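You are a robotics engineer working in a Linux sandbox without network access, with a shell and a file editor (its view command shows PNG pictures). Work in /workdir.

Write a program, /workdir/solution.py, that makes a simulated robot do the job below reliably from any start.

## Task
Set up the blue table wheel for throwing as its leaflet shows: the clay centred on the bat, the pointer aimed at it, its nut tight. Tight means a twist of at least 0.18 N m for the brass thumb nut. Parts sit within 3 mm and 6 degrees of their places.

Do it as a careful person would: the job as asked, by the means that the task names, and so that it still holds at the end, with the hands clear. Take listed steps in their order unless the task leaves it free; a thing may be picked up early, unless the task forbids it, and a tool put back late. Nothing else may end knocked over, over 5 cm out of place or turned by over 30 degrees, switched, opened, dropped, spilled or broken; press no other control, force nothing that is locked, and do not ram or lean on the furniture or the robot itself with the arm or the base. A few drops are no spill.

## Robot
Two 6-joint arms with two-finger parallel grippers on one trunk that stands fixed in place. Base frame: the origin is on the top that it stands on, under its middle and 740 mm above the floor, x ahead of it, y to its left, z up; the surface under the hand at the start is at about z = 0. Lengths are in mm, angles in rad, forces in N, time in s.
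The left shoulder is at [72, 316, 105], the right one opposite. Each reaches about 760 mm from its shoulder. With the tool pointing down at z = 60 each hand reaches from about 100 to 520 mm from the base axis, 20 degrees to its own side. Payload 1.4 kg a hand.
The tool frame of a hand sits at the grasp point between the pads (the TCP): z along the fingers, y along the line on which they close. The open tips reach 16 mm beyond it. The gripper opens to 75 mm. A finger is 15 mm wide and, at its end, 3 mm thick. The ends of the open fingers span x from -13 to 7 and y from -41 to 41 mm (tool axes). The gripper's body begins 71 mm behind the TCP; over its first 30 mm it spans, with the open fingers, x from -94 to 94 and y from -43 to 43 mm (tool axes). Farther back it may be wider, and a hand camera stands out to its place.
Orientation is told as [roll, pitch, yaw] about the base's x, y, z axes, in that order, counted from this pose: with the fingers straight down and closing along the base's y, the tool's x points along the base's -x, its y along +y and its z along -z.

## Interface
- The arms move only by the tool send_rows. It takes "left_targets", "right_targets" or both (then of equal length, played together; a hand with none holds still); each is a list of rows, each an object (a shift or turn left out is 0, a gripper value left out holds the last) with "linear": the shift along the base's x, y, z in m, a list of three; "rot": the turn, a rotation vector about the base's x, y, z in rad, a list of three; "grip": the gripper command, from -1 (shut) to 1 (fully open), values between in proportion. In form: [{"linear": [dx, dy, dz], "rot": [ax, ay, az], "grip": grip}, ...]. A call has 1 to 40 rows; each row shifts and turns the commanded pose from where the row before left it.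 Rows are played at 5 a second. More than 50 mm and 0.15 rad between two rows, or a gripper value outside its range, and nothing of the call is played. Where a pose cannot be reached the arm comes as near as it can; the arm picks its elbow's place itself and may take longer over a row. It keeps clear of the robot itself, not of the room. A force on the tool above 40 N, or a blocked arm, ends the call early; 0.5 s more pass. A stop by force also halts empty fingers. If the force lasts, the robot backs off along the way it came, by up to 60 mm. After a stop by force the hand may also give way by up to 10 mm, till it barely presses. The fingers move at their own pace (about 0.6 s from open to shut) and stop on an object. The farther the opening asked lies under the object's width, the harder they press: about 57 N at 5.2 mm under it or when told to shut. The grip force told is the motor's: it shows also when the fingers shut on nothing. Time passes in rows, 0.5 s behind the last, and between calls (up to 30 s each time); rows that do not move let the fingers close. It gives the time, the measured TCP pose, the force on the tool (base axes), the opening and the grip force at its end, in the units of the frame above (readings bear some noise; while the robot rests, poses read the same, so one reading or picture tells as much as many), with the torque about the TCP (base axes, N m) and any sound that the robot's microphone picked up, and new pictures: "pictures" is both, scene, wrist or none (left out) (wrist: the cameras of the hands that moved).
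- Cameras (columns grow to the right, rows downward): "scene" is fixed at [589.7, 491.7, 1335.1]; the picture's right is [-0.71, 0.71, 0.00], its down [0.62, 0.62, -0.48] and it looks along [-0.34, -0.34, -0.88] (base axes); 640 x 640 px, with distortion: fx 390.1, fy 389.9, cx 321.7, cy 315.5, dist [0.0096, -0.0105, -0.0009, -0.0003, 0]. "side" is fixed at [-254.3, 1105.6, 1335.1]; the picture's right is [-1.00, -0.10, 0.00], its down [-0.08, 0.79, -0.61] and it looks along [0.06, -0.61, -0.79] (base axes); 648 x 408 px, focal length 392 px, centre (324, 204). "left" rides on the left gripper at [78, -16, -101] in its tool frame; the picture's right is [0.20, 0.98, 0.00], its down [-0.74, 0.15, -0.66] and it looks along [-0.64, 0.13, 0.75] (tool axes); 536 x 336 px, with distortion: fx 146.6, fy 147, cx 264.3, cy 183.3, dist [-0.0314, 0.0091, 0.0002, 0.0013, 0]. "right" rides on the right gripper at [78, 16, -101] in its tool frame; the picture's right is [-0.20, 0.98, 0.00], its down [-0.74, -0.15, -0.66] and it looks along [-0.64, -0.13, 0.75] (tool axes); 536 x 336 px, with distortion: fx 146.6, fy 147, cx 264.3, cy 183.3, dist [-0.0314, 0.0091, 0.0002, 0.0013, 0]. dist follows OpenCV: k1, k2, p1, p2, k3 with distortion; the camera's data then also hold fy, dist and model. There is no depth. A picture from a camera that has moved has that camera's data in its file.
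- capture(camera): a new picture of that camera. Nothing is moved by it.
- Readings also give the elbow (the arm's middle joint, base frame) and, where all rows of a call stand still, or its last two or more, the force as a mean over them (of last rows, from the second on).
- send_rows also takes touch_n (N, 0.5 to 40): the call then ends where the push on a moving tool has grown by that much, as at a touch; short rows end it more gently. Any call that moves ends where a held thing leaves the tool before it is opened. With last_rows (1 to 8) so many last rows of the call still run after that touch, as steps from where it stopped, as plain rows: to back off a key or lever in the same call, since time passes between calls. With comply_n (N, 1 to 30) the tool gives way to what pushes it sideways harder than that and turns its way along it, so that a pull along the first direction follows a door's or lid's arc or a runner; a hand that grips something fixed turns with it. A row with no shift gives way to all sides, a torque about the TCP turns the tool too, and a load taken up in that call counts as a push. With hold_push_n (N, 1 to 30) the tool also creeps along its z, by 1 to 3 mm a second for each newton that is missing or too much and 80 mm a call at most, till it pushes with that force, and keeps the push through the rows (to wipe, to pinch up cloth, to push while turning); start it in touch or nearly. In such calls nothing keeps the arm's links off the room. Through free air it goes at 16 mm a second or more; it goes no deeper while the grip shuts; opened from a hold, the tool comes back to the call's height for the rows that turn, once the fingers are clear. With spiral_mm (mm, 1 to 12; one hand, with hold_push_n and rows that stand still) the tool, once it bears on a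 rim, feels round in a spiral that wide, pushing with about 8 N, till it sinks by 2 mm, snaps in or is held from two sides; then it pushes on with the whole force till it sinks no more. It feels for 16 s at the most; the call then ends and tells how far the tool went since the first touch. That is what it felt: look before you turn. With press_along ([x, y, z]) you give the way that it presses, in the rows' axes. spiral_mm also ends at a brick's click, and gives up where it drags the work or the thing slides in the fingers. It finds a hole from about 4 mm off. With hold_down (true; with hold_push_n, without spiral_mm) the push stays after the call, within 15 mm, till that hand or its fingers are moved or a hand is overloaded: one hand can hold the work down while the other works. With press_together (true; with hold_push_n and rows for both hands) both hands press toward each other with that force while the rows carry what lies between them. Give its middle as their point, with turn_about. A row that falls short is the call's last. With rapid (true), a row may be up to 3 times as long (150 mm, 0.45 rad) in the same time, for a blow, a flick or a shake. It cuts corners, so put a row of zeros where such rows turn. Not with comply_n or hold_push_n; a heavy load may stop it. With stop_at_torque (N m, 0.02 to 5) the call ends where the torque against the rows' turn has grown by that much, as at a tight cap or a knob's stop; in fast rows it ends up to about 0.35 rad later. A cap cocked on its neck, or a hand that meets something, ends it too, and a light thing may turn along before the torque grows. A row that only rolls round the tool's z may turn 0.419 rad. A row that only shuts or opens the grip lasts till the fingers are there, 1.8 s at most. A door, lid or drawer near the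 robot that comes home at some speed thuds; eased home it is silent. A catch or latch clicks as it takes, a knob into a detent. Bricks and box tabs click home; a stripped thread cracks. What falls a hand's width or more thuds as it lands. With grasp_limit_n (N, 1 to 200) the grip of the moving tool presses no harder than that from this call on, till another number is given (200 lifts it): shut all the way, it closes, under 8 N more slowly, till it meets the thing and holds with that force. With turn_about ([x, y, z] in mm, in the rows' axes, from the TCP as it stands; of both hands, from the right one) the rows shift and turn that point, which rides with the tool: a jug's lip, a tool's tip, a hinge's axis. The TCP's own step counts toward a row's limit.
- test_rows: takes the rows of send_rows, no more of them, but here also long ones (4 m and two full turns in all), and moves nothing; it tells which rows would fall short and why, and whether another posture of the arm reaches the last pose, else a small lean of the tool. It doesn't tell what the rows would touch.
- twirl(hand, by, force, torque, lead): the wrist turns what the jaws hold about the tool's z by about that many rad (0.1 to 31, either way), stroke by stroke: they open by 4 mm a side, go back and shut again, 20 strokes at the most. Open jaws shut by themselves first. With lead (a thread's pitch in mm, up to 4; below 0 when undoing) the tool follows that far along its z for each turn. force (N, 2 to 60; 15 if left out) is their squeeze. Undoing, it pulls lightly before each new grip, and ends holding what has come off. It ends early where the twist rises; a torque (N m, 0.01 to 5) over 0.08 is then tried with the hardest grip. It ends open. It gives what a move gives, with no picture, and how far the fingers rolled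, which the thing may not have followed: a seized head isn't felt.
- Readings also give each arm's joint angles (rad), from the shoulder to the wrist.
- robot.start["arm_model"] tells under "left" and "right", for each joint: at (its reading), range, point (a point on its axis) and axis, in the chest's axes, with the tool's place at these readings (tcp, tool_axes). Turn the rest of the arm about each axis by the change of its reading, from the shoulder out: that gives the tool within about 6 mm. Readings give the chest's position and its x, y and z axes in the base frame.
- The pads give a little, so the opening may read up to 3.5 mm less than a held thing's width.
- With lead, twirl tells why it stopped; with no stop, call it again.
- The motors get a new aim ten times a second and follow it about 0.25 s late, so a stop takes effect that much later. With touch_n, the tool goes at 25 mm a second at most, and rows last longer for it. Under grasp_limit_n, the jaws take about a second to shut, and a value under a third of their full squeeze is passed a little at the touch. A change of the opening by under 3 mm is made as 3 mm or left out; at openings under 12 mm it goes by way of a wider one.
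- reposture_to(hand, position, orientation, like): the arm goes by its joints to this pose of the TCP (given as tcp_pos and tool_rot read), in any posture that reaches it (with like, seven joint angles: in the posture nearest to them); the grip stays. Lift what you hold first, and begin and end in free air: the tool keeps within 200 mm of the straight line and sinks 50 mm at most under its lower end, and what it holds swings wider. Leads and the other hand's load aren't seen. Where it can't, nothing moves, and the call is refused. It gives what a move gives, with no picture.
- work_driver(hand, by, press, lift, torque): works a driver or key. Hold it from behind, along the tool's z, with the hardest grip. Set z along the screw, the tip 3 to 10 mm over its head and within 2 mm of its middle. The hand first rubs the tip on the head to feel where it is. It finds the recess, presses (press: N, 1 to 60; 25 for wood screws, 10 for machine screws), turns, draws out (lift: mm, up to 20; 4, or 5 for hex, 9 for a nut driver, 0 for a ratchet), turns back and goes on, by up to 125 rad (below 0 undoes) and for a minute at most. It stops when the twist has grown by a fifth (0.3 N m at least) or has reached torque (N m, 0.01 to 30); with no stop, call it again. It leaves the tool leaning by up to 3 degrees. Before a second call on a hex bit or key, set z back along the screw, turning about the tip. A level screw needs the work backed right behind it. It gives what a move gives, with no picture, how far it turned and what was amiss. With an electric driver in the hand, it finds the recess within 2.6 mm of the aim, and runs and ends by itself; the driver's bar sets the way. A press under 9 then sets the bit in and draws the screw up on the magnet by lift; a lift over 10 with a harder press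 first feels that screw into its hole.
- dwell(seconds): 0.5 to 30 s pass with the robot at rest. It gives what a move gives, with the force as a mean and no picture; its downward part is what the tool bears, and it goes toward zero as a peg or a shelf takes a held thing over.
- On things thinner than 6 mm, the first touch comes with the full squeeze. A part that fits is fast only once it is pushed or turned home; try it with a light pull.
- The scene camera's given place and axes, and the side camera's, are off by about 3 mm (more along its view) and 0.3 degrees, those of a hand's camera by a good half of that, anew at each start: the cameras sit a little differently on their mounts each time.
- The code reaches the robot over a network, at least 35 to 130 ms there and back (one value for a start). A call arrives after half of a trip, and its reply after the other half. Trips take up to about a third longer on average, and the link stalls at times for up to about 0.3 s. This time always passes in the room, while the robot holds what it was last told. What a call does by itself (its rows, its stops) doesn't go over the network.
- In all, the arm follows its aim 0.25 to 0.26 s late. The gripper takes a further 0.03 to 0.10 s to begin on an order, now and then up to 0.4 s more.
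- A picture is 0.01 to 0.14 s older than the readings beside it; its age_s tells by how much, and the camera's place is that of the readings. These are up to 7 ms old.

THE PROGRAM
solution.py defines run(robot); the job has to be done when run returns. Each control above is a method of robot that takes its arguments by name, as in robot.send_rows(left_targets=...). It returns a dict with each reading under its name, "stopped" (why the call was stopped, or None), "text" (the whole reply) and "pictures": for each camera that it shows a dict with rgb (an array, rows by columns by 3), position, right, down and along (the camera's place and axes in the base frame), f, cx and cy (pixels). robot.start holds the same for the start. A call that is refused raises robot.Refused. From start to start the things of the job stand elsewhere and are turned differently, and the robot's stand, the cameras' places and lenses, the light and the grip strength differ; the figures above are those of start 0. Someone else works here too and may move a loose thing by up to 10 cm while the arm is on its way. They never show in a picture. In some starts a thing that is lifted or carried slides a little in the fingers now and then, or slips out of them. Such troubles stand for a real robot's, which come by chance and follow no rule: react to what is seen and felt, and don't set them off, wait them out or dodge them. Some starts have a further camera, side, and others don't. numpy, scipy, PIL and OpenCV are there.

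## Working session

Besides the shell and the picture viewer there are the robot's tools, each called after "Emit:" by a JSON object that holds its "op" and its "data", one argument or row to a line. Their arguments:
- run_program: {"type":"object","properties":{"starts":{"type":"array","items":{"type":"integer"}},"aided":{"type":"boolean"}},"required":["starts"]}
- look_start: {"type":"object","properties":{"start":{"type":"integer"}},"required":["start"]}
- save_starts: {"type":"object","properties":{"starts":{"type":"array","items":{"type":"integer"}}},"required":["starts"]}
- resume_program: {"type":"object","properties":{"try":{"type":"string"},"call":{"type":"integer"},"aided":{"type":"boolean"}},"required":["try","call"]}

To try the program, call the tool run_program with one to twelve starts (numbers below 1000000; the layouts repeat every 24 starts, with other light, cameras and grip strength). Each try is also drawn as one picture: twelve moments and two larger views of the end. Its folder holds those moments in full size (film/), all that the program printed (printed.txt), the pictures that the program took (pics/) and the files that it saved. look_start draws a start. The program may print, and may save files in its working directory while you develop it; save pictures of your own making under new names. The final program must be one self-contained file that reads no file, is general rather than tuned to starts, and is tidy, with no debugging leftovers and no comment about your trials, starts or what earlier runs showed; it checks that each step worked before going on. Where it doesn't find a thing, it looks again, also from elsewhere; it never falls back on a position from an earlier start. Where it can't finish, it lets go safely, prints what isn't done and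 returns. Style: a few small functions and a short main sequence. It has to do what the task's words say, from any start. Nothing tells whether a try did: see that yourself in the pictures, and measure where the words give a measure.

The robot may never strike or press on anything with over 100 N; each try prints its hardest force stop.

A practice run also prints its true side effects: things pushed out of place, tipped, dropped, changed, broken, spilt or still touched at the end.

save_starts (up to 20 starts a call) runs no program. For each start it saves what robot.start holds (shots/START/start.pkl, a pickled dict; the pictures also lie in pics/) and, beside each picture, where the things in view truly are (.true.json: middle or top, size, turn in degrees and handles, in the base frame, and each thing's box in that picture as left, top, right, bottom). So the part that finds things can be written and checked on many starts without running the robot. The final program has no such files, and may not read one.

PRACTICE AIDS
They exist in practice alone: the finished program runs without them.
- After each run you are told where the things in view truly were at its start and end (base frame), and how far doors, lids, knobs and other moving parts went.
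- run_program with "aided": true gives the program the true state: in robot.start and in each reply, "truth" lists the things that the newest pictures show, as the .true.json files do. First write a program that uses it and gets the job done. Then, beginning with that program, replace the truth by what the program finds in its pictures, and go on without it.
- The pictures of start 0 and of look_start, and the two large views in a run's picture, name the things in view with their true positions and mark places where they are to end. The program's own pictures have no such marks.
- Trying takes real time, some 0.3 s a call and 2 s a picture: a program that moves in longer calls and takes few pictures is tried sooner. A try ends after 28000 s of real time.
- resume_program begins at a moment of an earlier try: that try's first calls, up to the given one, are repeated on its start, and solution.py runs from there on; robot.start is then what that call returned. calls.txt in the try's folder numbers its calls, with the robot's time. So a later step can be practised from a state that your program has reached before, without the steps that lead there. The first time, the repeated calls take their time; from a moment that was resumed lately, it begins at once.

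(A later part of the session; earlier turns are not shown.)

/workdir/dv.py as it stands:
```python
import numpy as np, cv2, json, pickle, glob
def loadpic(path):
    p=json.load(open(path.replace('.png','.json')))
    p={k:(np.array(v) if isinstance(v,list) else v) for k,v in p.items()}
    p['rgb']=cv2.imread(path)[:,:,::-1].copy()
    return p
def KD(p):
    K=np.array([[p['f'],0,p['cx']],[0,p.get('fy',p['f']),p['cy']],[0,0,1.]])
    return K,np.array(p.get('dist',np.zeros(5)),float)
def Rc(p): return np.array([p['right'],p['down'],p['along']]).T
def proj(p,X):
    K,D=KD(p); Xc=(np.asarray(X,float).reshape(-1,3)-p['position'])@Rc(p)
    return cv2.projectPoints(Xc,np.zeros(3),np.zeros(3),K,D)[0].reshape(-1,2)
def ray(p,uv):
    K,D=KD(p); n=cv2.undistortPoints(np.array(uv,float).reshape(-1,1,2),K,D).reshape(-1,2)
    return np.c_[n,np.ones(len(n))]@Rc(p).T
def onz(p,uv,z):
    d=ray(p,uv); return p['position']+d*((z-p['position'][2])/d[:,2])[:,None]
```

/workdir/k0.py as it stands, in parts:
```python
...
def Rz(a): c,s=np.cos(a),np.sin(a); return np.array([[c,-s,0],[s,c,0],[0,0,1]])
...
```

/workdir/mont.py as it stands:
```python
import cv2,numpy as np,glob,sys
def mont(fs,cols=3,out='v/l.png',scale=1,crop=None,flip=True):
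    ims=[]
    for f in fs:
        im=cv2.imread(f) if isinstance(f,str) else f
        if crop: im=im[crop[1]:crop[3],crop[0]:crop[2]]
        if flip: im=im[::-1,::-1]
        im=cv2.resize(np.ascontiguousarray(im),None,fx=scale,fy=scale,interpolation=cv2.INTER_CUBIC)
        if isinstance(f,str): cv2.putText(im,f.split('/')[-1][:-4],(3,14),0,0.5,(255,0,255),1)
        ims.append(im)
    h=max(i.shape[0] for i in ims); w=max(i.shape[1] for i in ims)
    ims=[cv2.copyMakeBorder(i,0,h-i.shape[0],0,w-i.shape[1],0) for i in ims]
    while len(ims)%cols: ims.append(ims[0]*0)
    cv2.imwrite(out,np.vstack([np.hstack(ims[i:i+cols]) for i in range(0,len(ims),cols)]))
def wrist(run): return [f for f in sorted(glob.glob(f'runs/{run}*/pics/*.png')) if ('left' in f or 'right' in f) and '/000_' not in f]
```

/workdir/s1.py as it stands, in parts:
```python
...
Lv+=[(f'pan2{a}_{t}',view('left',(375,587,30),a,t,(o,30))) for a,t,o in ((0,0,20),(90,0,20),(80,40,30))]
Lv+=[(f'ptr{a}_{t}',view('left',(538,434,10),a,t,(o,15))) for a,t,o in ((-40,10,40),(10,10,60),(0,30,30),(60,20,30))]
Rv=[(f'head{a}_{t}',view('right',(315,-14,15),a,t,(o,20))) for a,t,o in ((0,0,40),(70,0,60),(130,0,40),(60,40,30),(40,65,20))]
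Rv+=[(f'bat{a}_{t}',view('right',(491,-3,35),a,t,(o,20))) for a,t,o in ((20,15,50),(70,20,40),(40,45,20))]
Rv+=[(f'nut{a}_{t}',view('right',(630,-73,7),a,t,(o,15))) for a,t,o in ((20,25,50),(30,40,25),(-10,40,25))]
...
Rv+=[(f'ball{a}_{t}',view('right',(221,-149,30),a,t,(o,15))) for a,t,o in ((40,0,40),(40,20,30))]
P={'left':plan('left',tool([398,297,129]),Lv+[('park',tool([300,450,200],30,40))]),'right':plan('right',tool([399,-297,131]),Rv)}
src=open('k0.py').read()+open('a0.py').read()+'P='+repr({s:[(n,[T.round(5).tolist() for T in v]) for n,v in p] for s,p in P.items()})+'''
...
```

```bash
cd /workdir; sed -i "s/plan('left',tool(\[398,297,129\])/plan('left',tool([398,307,135])/; s/('ptr{a}_{t}'/('ptr{a}_{t}'/; s/((-40,10,40),(10,10,60),(0,30,30),(60,20,30))/((-30,20,40),(10,20,60),(0,30,30),(60,20,30),(30,45,30))/; s/((20,15,50),(70,20,40),(40,45,20))/((20,25,50),(60,30,40),(40,45,20),(0,30,30))/" s1.py; python3 s1.py
```

```text
no sock-20_15
no pan20_0
no ptr10_20
no head70_0
no bat20_25
no nut20_25
no pin120_20
[('wheel-110_0', [374.0, 190.0, 120.0]), ('wheel-60_0', [407.0, 199.0, 120.0]), ('wheel0_0', [420.0, 238.0, 120.0]), ('wheel50_0', [400.0, 266.0, 120.0]), ('wheel95_0', [369.0, 269.0, 120.0]), ('wheel40_30', [379.0, 240.0, 140.0]), ('wheel-10_30', [387.0, 237.0, 140.0]), ('wheel-60_30', [390.0, 229.0, 140.0]), ('wheel-50_60', [365.0, 260.0, 143.0]), ('wheel0_60', [356.0, 238.0, 138.0]), ('sock-70_30', [501.0, 108.0, 128.0]), ('sock20_30', [502.0, 137.0, 128.0]), ('sock-20_60', [453.0, 144.0, 152.0]), ('peg0_30', [326.0, 308.0, 112.0]), ('peg0_0', [340.0, 308.0, 110.0]), ('pan-70_0', [396.0, 402.0, 85.0]), ('pan20_0', [410.0, 458.0, 75.0]), ('pan90_0', [367.0, 477.0, 75.0]), ('pan70_35', [366.0, 436.0, 88.0]), ('pan20_35', [376.0, 446.0, 76.0]), ('pan-30_30',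 [386.0, 440.0, 75.0]), ('pan290_0', [367.0, 607.0, 75.0]), ('pan280_40', [368.0, 592.0, 72.0]), ('ptr-30_20', [566.0, 427.0, 52.0]), ('ptr0_30', [549.0, 442.0, 51.0]), ('ptr60_20', [535.0, 445.0, 77.0]), ('ptr30_45', [485.0, 413.0, 109.0]), ('park', [300.0, 450.0, 200.0])]
[('head0_0', [355.0, -22.0, 55.0]), ('head130_0', [295.0, 22.0, 65.0]), ('head60_40', [321.0, -20.0, 65.0]), ('head40_65', [236.0, -90.0, 88.0]), ('bat60_30', [510.0, 14.0, 72.0]), ('bat40_45', [491.0, -14.0, 70.0]), ('bat0_30', [504.0, -11.0, 72.0]), ('nut30_40', [642.0, -75.0, 35.0]), ('nut-10_40', [616.0, -79.0, 61.0]), ('pin90_0', [383.0, -130.0, 65.0]), ('pin60_30', [382.0, -183.0, 93.0]), ('pin-60_0', [393.0, -227.0, 60.0]), ('post20_30', [478.0, -157.0, 154.0]), ('post50_45', [470.0, -150.0, 145.0]), ('post20_70', [461.0, -164.0, 155.0]), ('post-20_60', [460.0, -169.0, 153.0]), ('post50_50', [464.0, -157.0, 93.0]), ('ball40_0', [257.0, -129.0, 60.0]), ('ball40_20', [237.0, -146.0, 78.0])]
```

Emit:
{"op": "run_program", "data": {
  "starts": [1]
}}

```text
start 1: the program ran to its end; ended at 163 s after 94 calls; force stops 0; side effects: none; picture: runs/007_start1/film.png
truly, at the start (base frame, mm): splash pan half middle [375.0, 437.0, 20.0], turned -1.0 degrees; splash pan half middle [373.0, 587.0, 20.0], turned -4.0 degrees; aluminium head middle [315.0, -14.0, 10.0], turned -92.0 degrees; small red bat middle [491.0, -3.0, 33.0], turned -92.0 degrees; stiff clay ball middle [221.0, -149.0, 22.0], turned -119.0 degrees; bat pin middle [362.0, -183.0, 29.0], turned -75.0 degrees; bat pin middle [405.0, -171.0, 29.0], turned -75.0 degrees; gauge post middle [453.0, -158.0, 72.0], turned -75.0 degrees; gauge pointer middle [538.0, 434.0, 8.0], turned -89.0 degrees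; brass thumb nut middle [630.0, -73.0, 7.0], turned -105.0 degrees; table wheel middle [380.0, 230.0, 56.0], turned -90.0 degrees; banded barrel middle [360.0, -360.0, 37.0], turned -90.0 degrees; blue bar die middle [416.0, -270.0, 5.0], turned -90.0 degrees; red strap die middle [338.0, -270.0, 5.0], turned -90.0 degrees; clay slug middle [475.0, -355.0, 24.0], turned -90.0 degrees; white piston middle [495.0, -270.0, 19.0], turned -90.0 degrees
truly, at the end (base frame, mm): splash pan half middle [375.0, 437.0, 20.0], turned -1.0 degrees; splash pan half middle [373.0, 587.0, 20.0], turned -4.0 degrees; aluminium head middle [315.0, -14.0, 10.0], turned -92.0 degrees; small red bat middle [491.0, -3.0, 33.0], turned -92.0 degrees; stiff clay ball middle [221.0, -149.0, 22.0], turned -119.0 degrees; bat pin middle [362.0, -183.0, 29.0], turned -75.0 degrees; gauge post middle [453.0, -158.0, 72.0], turned -75.0 degrees; gauge pointer middle [538.0, 434.0, 8.0], turned -89.0 degrees; yellow coil die middle [260.0, -270.0, 5.0], turned -90.0 degrees; red strap die middle [338.0, -270.0, 5.0], turned -90.0 degrees; pin rack middle [410.0, -170.0, 15.0], turned -75.0 degrees; die ring middle [265.0, -360.0, 7.0], turned -90.0 degrees; blue bar die middle [416.0, -270.0, 5.0], turned -90.0 degrees; banded barrel middle [360.0, -360.0, 37.0], turned -90.0 degrees; table wheel middle [380.0, 230.0, 56.0], turned -90.0 degrees; white piston middle [495.0, -270.0, 19.0], turned -90.0 degrees
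75.0 0.1  
70 120.6 r [643.3 -76.8  35.5] err [ 1.1 -1.6  0.9] [ 0.2 -0.2 -0.2] F [-4.9, -1.3, -0.2] w 75.0 0.1  
71 121.4 r [643.3 -76.4  35. ] err [ 1.1 -1.2  0.4] [ 0.2 -0.2 -0.2] F [-2.7, -1.6, 0.4] w 75.0 0.0  
72 124.4 r [616.4 -80.9  63.2] err [ 0.6 -2.3  1.8] [ 0.2 -0.1  0.1] F [2.7, 0.7, 0.1] w 75.0 0.1  
73 125.2 r [615.5 -81.5  61.2] err [-0.3 -2.9 -0.2] [0.1 0.1 0. ] F [0.8, 0.7, 0.4] w 75.0 0.0  
74 129.8 r [ 383.2 -131.4   65.6] err [ 0.2 -1.4  0.6] [-0.  -0.3 -0.4] F [-1.4, -0.5, -0.7] w 75.0 0.1  
75 130.6 r [ 383.  -131.3   65.3] err [ 0.  -1.3  0.3] [-0.  -0.3 -0.4] F [-1.2, -1.6, -0.1] w 75.0 0.2  
76 133.2 r [ 382.1 -184.3   94.2] err [-0.3 -1.1  0.9] [-0.1 -0.2 -0. ] F [0.1, -0.3, 1.1] w 75.0 0.2  
77 134.0 r [ 382.1 -184.4   94.1] err [-0.3 -1.2  0.8] [-0.1 -0.2 -0. ] F [0.0, -0.3, 0.4] w 75.0 0.0  
78 139.0 r [ 391.1 -226.2   58.9] err [-2.   1.1 -1.1] [ 0.   0.  -0.1] F [-2.7, 0.2, -0.5] w 75.0 0.0  
79 139.8 r [ 391.8 -225.8   59.4] err [-1.3  1.5 -0.6] [-0.  0.  0.] F [-1.4, 0.7, -0.9] w 75.0 0.0  
80 144.2 r [ 476.  -157.6  154.3] err [-1.8 -0.1 -0. ] [-0.  -0.2 -0.2] F [-0.8, 0.5, 0.8] w 75.0 0.0  
81 145.0 r [ 476.1 -157.3  153. ] err [-1.7  0.2 -1.3] [-0.1 -0.1 -0.1] F [-1.5, -0.8, 0.8] w 75.0 0.0  
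82 146.7 r [ 469.9 -150.1  142.1] err [-0.6 -0.5 -2.6] [-0.2  0.6 -0.1] F [1.9, 0.9, 0.4] w 75.0 0.1  
83 147.5 r [ 469.8 -149.8  142.1] err [-0.7 -0.2 -2.6] [-0.3  0.5 -0.1] F [2.2, 0.3, 0.8] w 75.0 0.1  
84 149.3 r [ 460.4 -164.   152.7] err [-0.6 -0.4 -2.2] [-0.4  0.5  0.2] F [1.7, 0.7, 0.0] w 75.0 0.0  
85 150.1 r [ 460.1 -163.8  152.6] err [-0.9 -0.2 -2.3] [-0.4  0.5  0.2] F [0.3, -0.1, 0.6] w 75.0 0.2  
86 152.1 r [ 459.8 -168.6  154.1] err [-0.5  0.6  0.6] [ 0.2 -0.2  0.3] F [0.0, -0.9, -0.2] w 75.0 0.0  
87 152.9 r [ 459.8 -168.6  154.1] err [-0.5  0.6  0.6] [ 0.2 -0.2  0.3] F [-0.7, -1.1, -0.2] w 75.0 0.0  
88 155.7 r [ 463.1 -157.6   92.2] err [-1.  -0.4 -0.4] [-0.2  0.2 -0.4] F [-0.9, 1.0, -0.1] w 75.0 0.0  
89 156.4 r [ 463.2 -157.7   92.2] err [-0.9 -0.5 -0.4] [-0.2  0.2 -0.4] F [-1.1, 0.1, -0.3] w 75.0 0.1  
90 159.8 r [ 256.  -130.2   60.5] err [-0.8 -0.8  0.5] [ 0.2 -0.   0.1] F [0.1, -0.3, -0.1] w 75.0 0.0  
91 160.6 r [ 256.  -130.1   60.4] err [-0.8 -0.7  0.4] [ 0.2 -0.   0.1] F [-0.7, -1.2, -0.8] w 75.0 0.0  
92 161.8 r [ 237.3 -145.9   77.7] err [ 0.  -0.1 -0.1] [-0.1  0.4 -0. ] F [0.4, 0.8, 0.2] w 75.0 0.1  
93 162.6 r [ 236.4 -145.9   77.6] err [-0.9 -0.1 -0.2] [-0.1  0.4  0.1] F [1.0, 0.7, 0.1] w 75.0 0.0
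```

```bash
cd /workdir; python3 -c "
from mont import *
fs=wrist('007'); print(len(fs))
mont(fs[:12],out='v/a.png'); mont(fs[12:27],out='v/b.png'); mont(fs[28:],cols=4,out='v/c.png',crop=(60,0,476,270))"
```

```text
47
```

View /workdir/v/a.png

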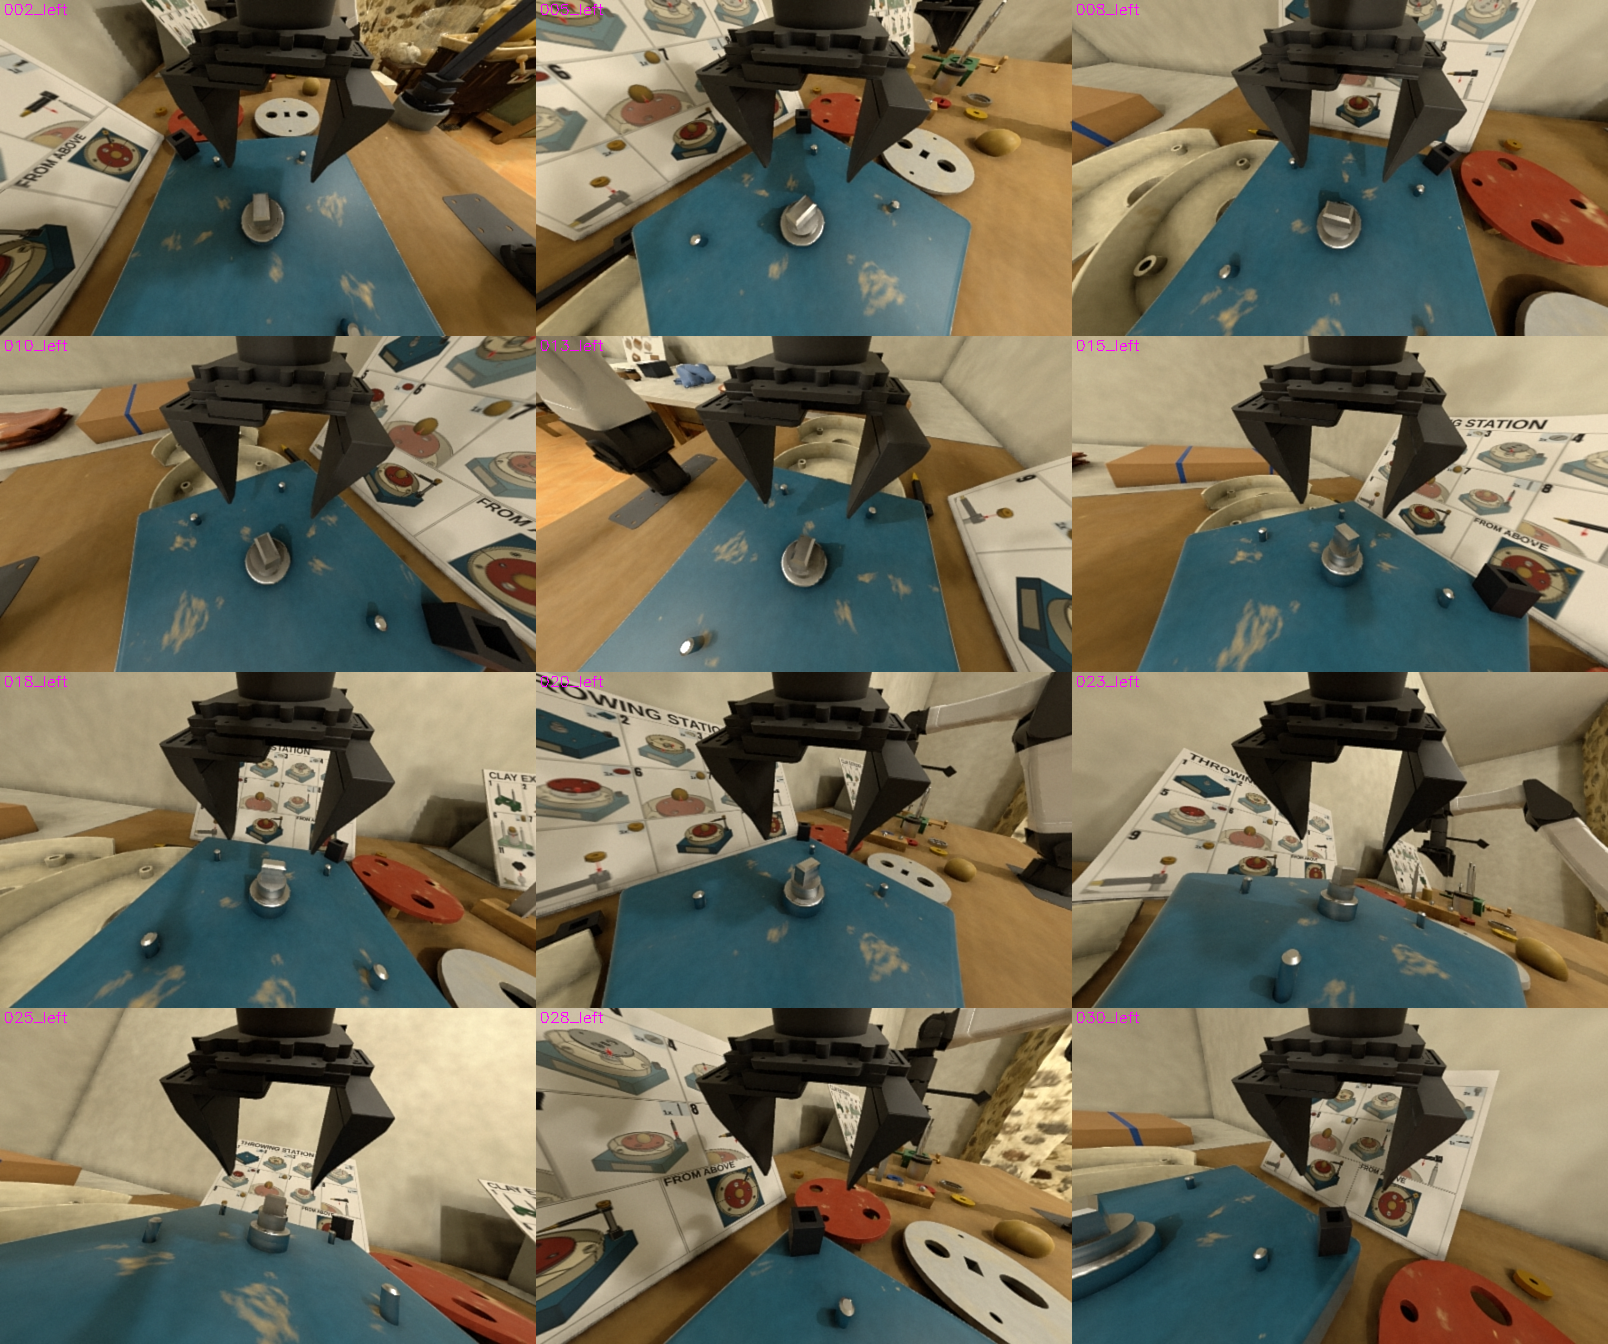

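View /workdir/v/b.png

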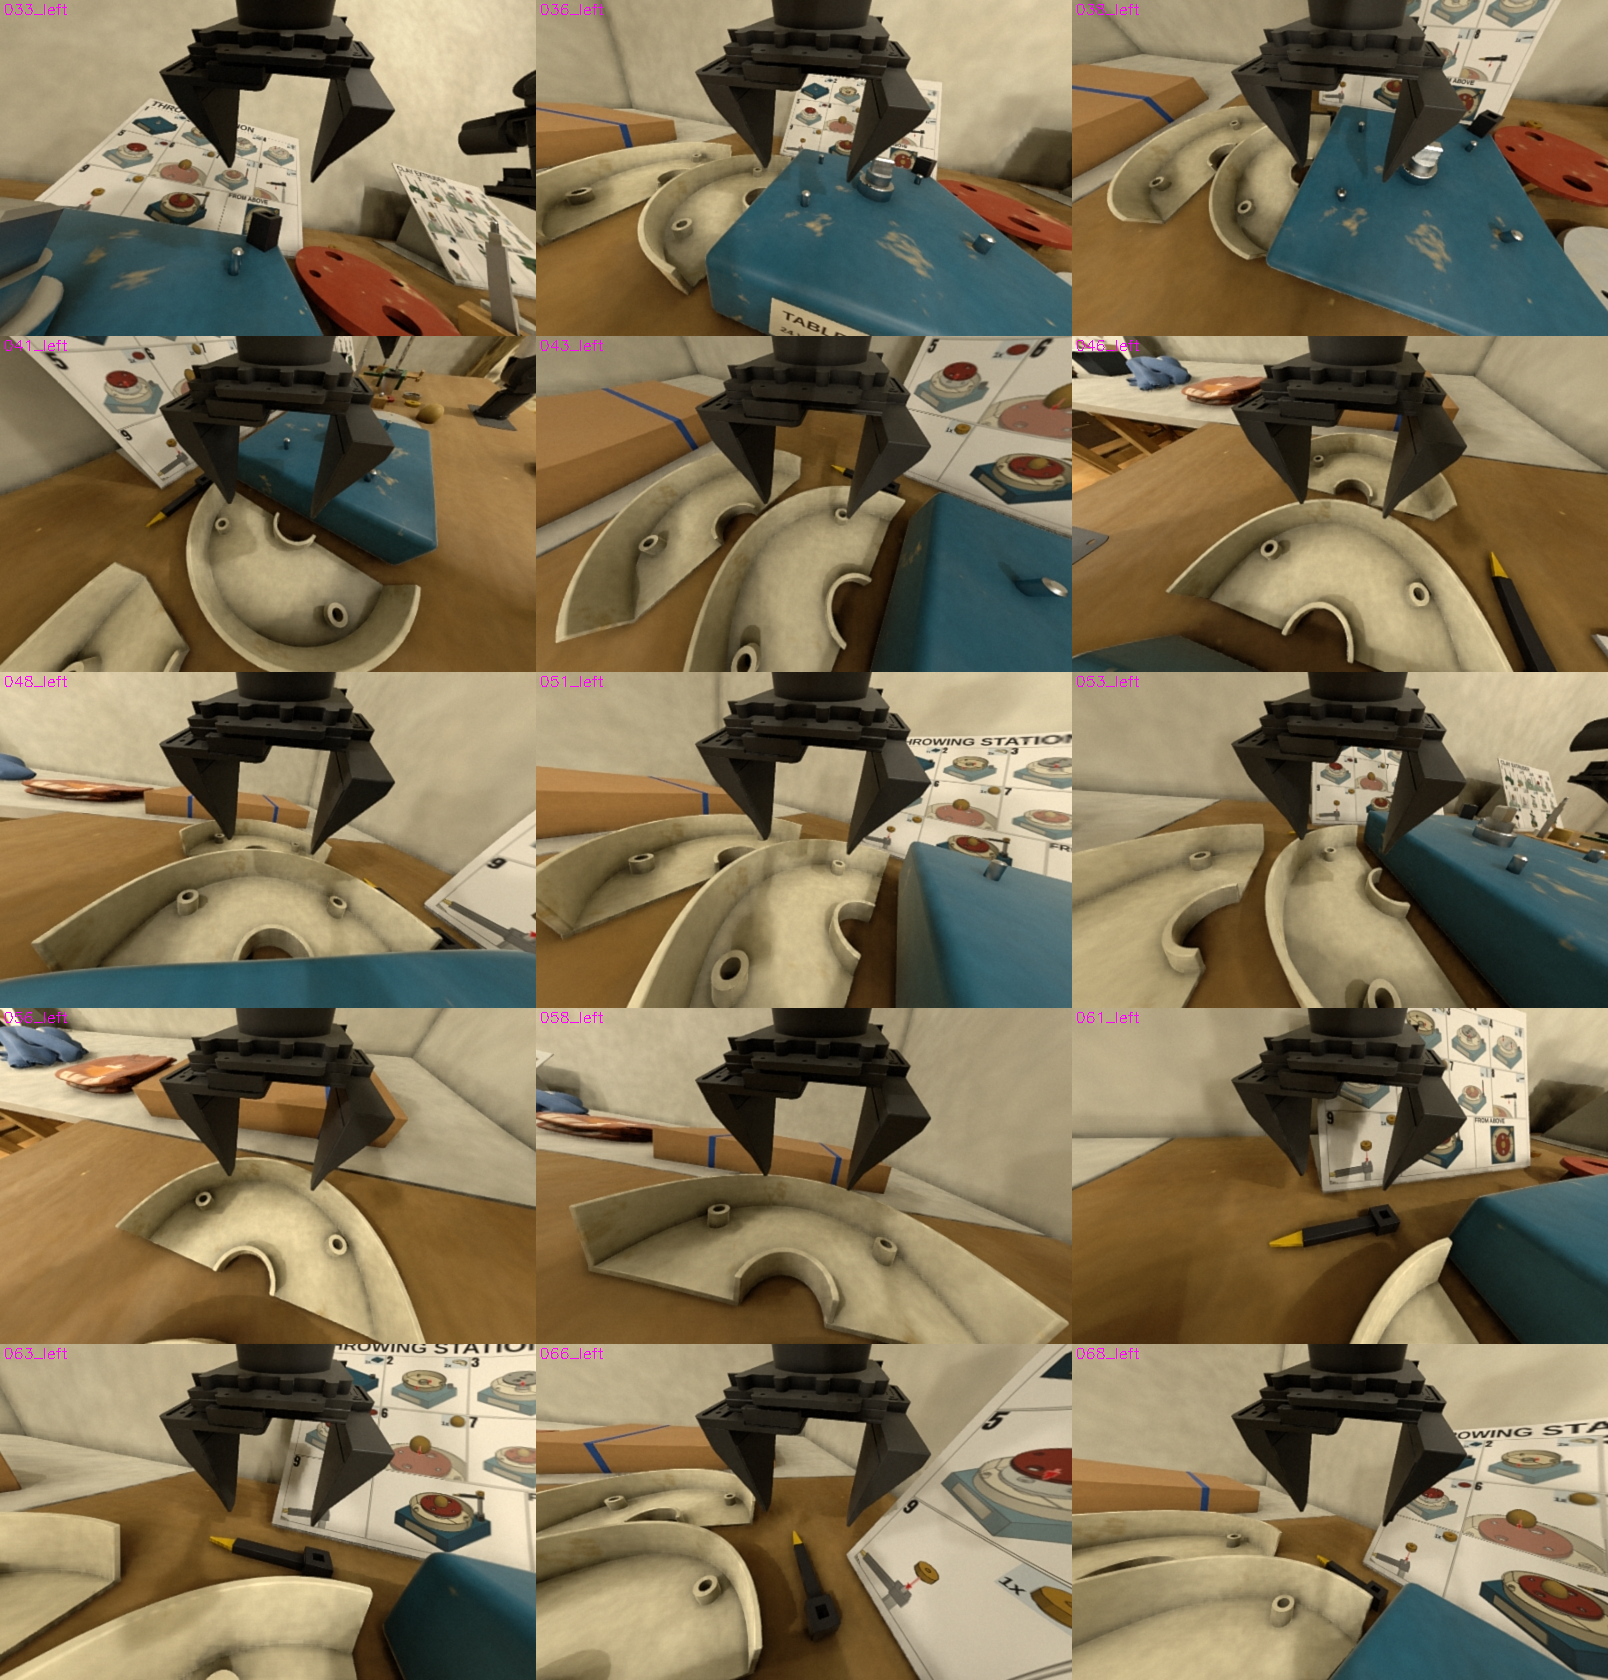

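View /workdir/v/c.png

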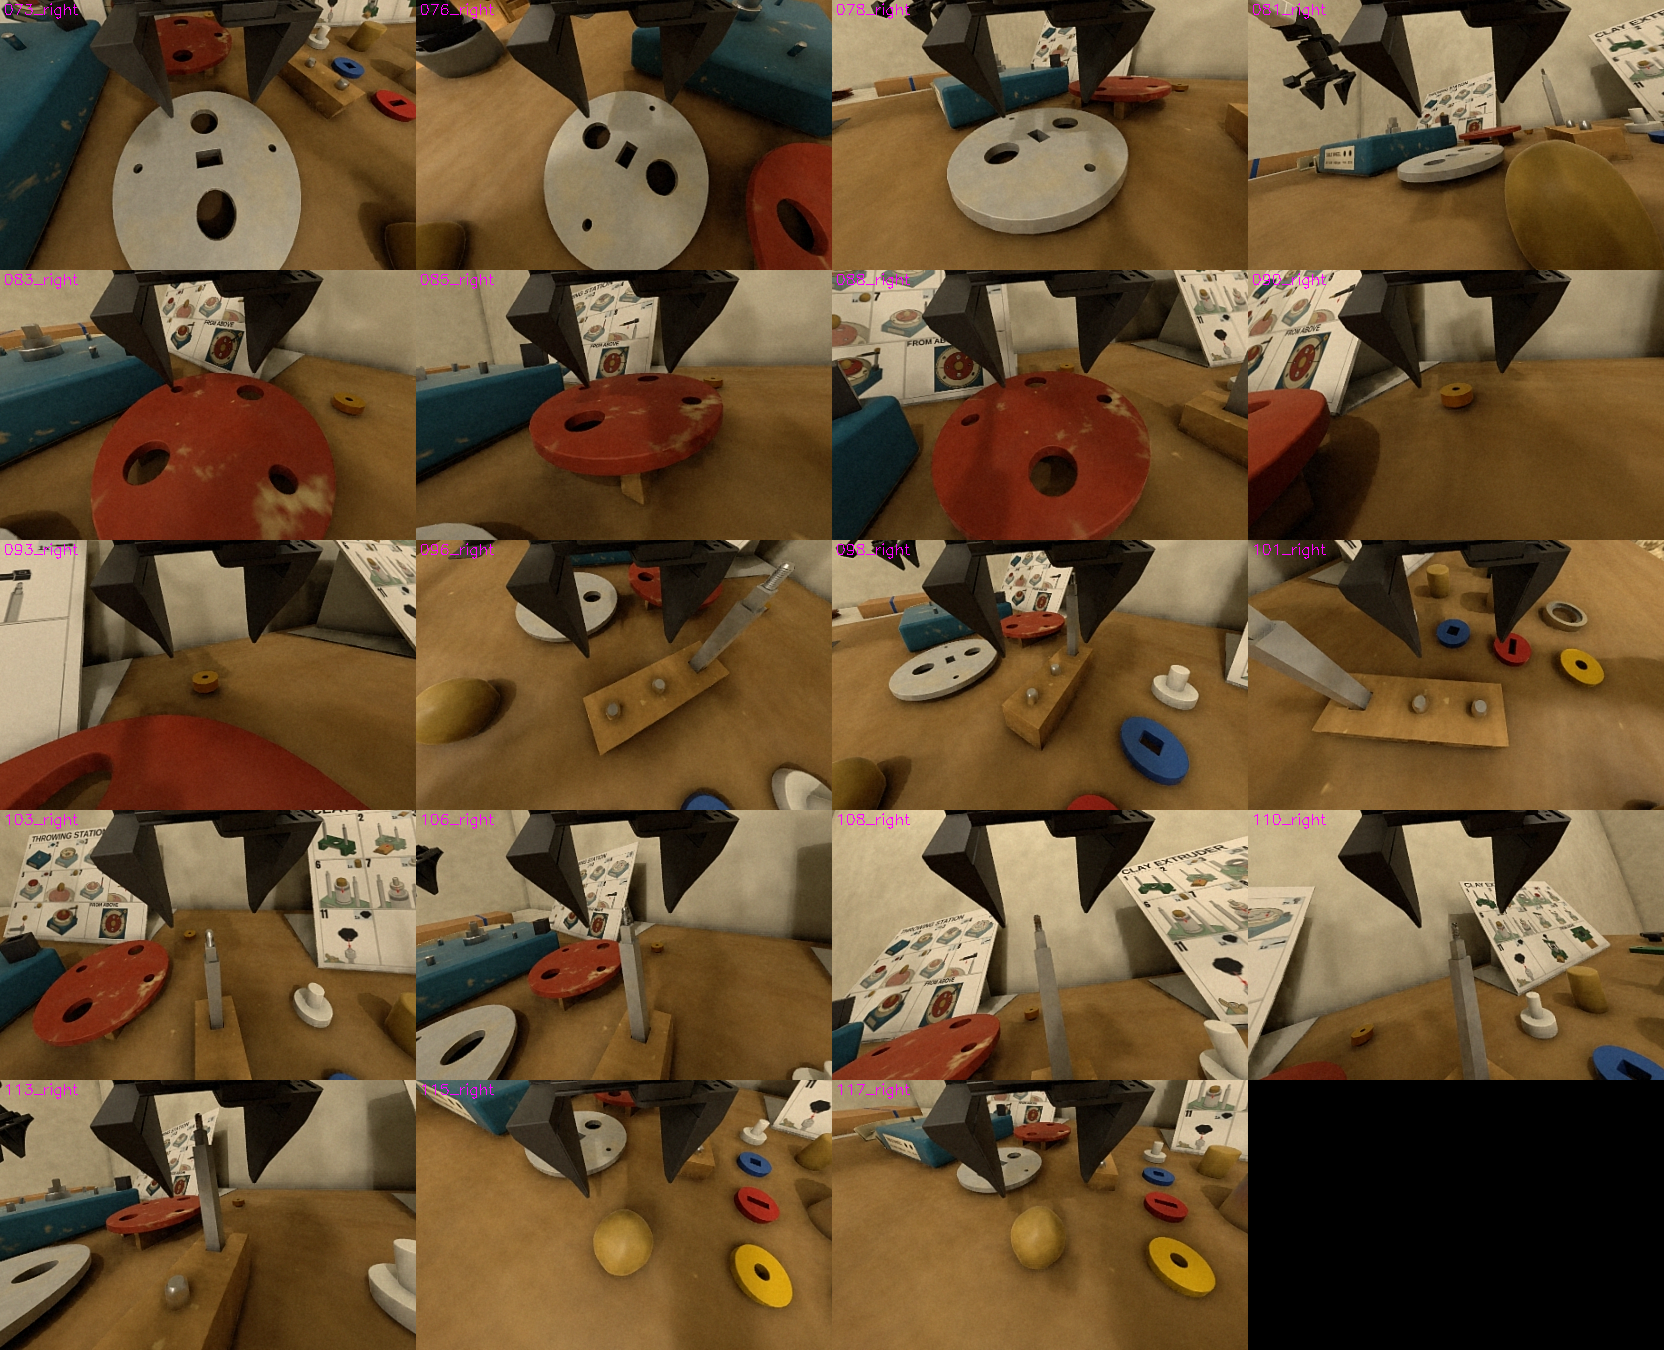

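```bash
cd /workdir; cat > ortho.py <<'E'
from dv import *; from mont import *; from k0 import *
def ortho(p,c,half,sc,yaw=0,grid=10,vert=False):
    n=int(2*half*sc); a=(np.arange(n)+.5)/sc-half
    U,V=np.meshgrid(a,-a); X=np.c_[U.ravel(),V.ravel(),0*U.ravel()]
    if vert: X=X[:,[0,2,1]]
    X=X@Rz(np.radians(yaw)).T+c
    uv=proj(p,X).reshape(n,n,2).astype(np.float32)
    im=cv2.remap(np.ascontiguousarray(p['rgb'][:,:,::-1]),uv[...,0],uv[...,1],cv2.INTER_CUBIC)
    im=(255*(im/255.)**0.7).astype(np.uint8)
    for gx in np.arange(-(half//grid)*grid,half,grid):
        for gy in np.arange(-(half//grid)*grid,half,grid):
            cv2.circle(im,(int((gx+half)*sc),int((half-gy)*sc)),1 if gx or gy else 2,(0,255,0) if gx%50 or gy%50 else (0,0,255),-1)
    return im
E
python3 -c "
from ortho import *
P=lambda n: loadpic(glob.glob(f'runs/007_start1/pics/{n:03d}_*.png')[0])
ims=[ortho(P(8),[380,230,70],140,1.9),ortho(P(13),[380,230,70],140,1.9),ortho(P(5),[380,230,70],140,1.9),
ortho(P(46),[375,376,14],140,1.9),ortho(P(73),[315,-14,20],90,2.95,-2),ortho(P(88),[491,-3,37],90,2.95,-2)]
mont(ims,flip=False)
"
```

```text
(no output)
```

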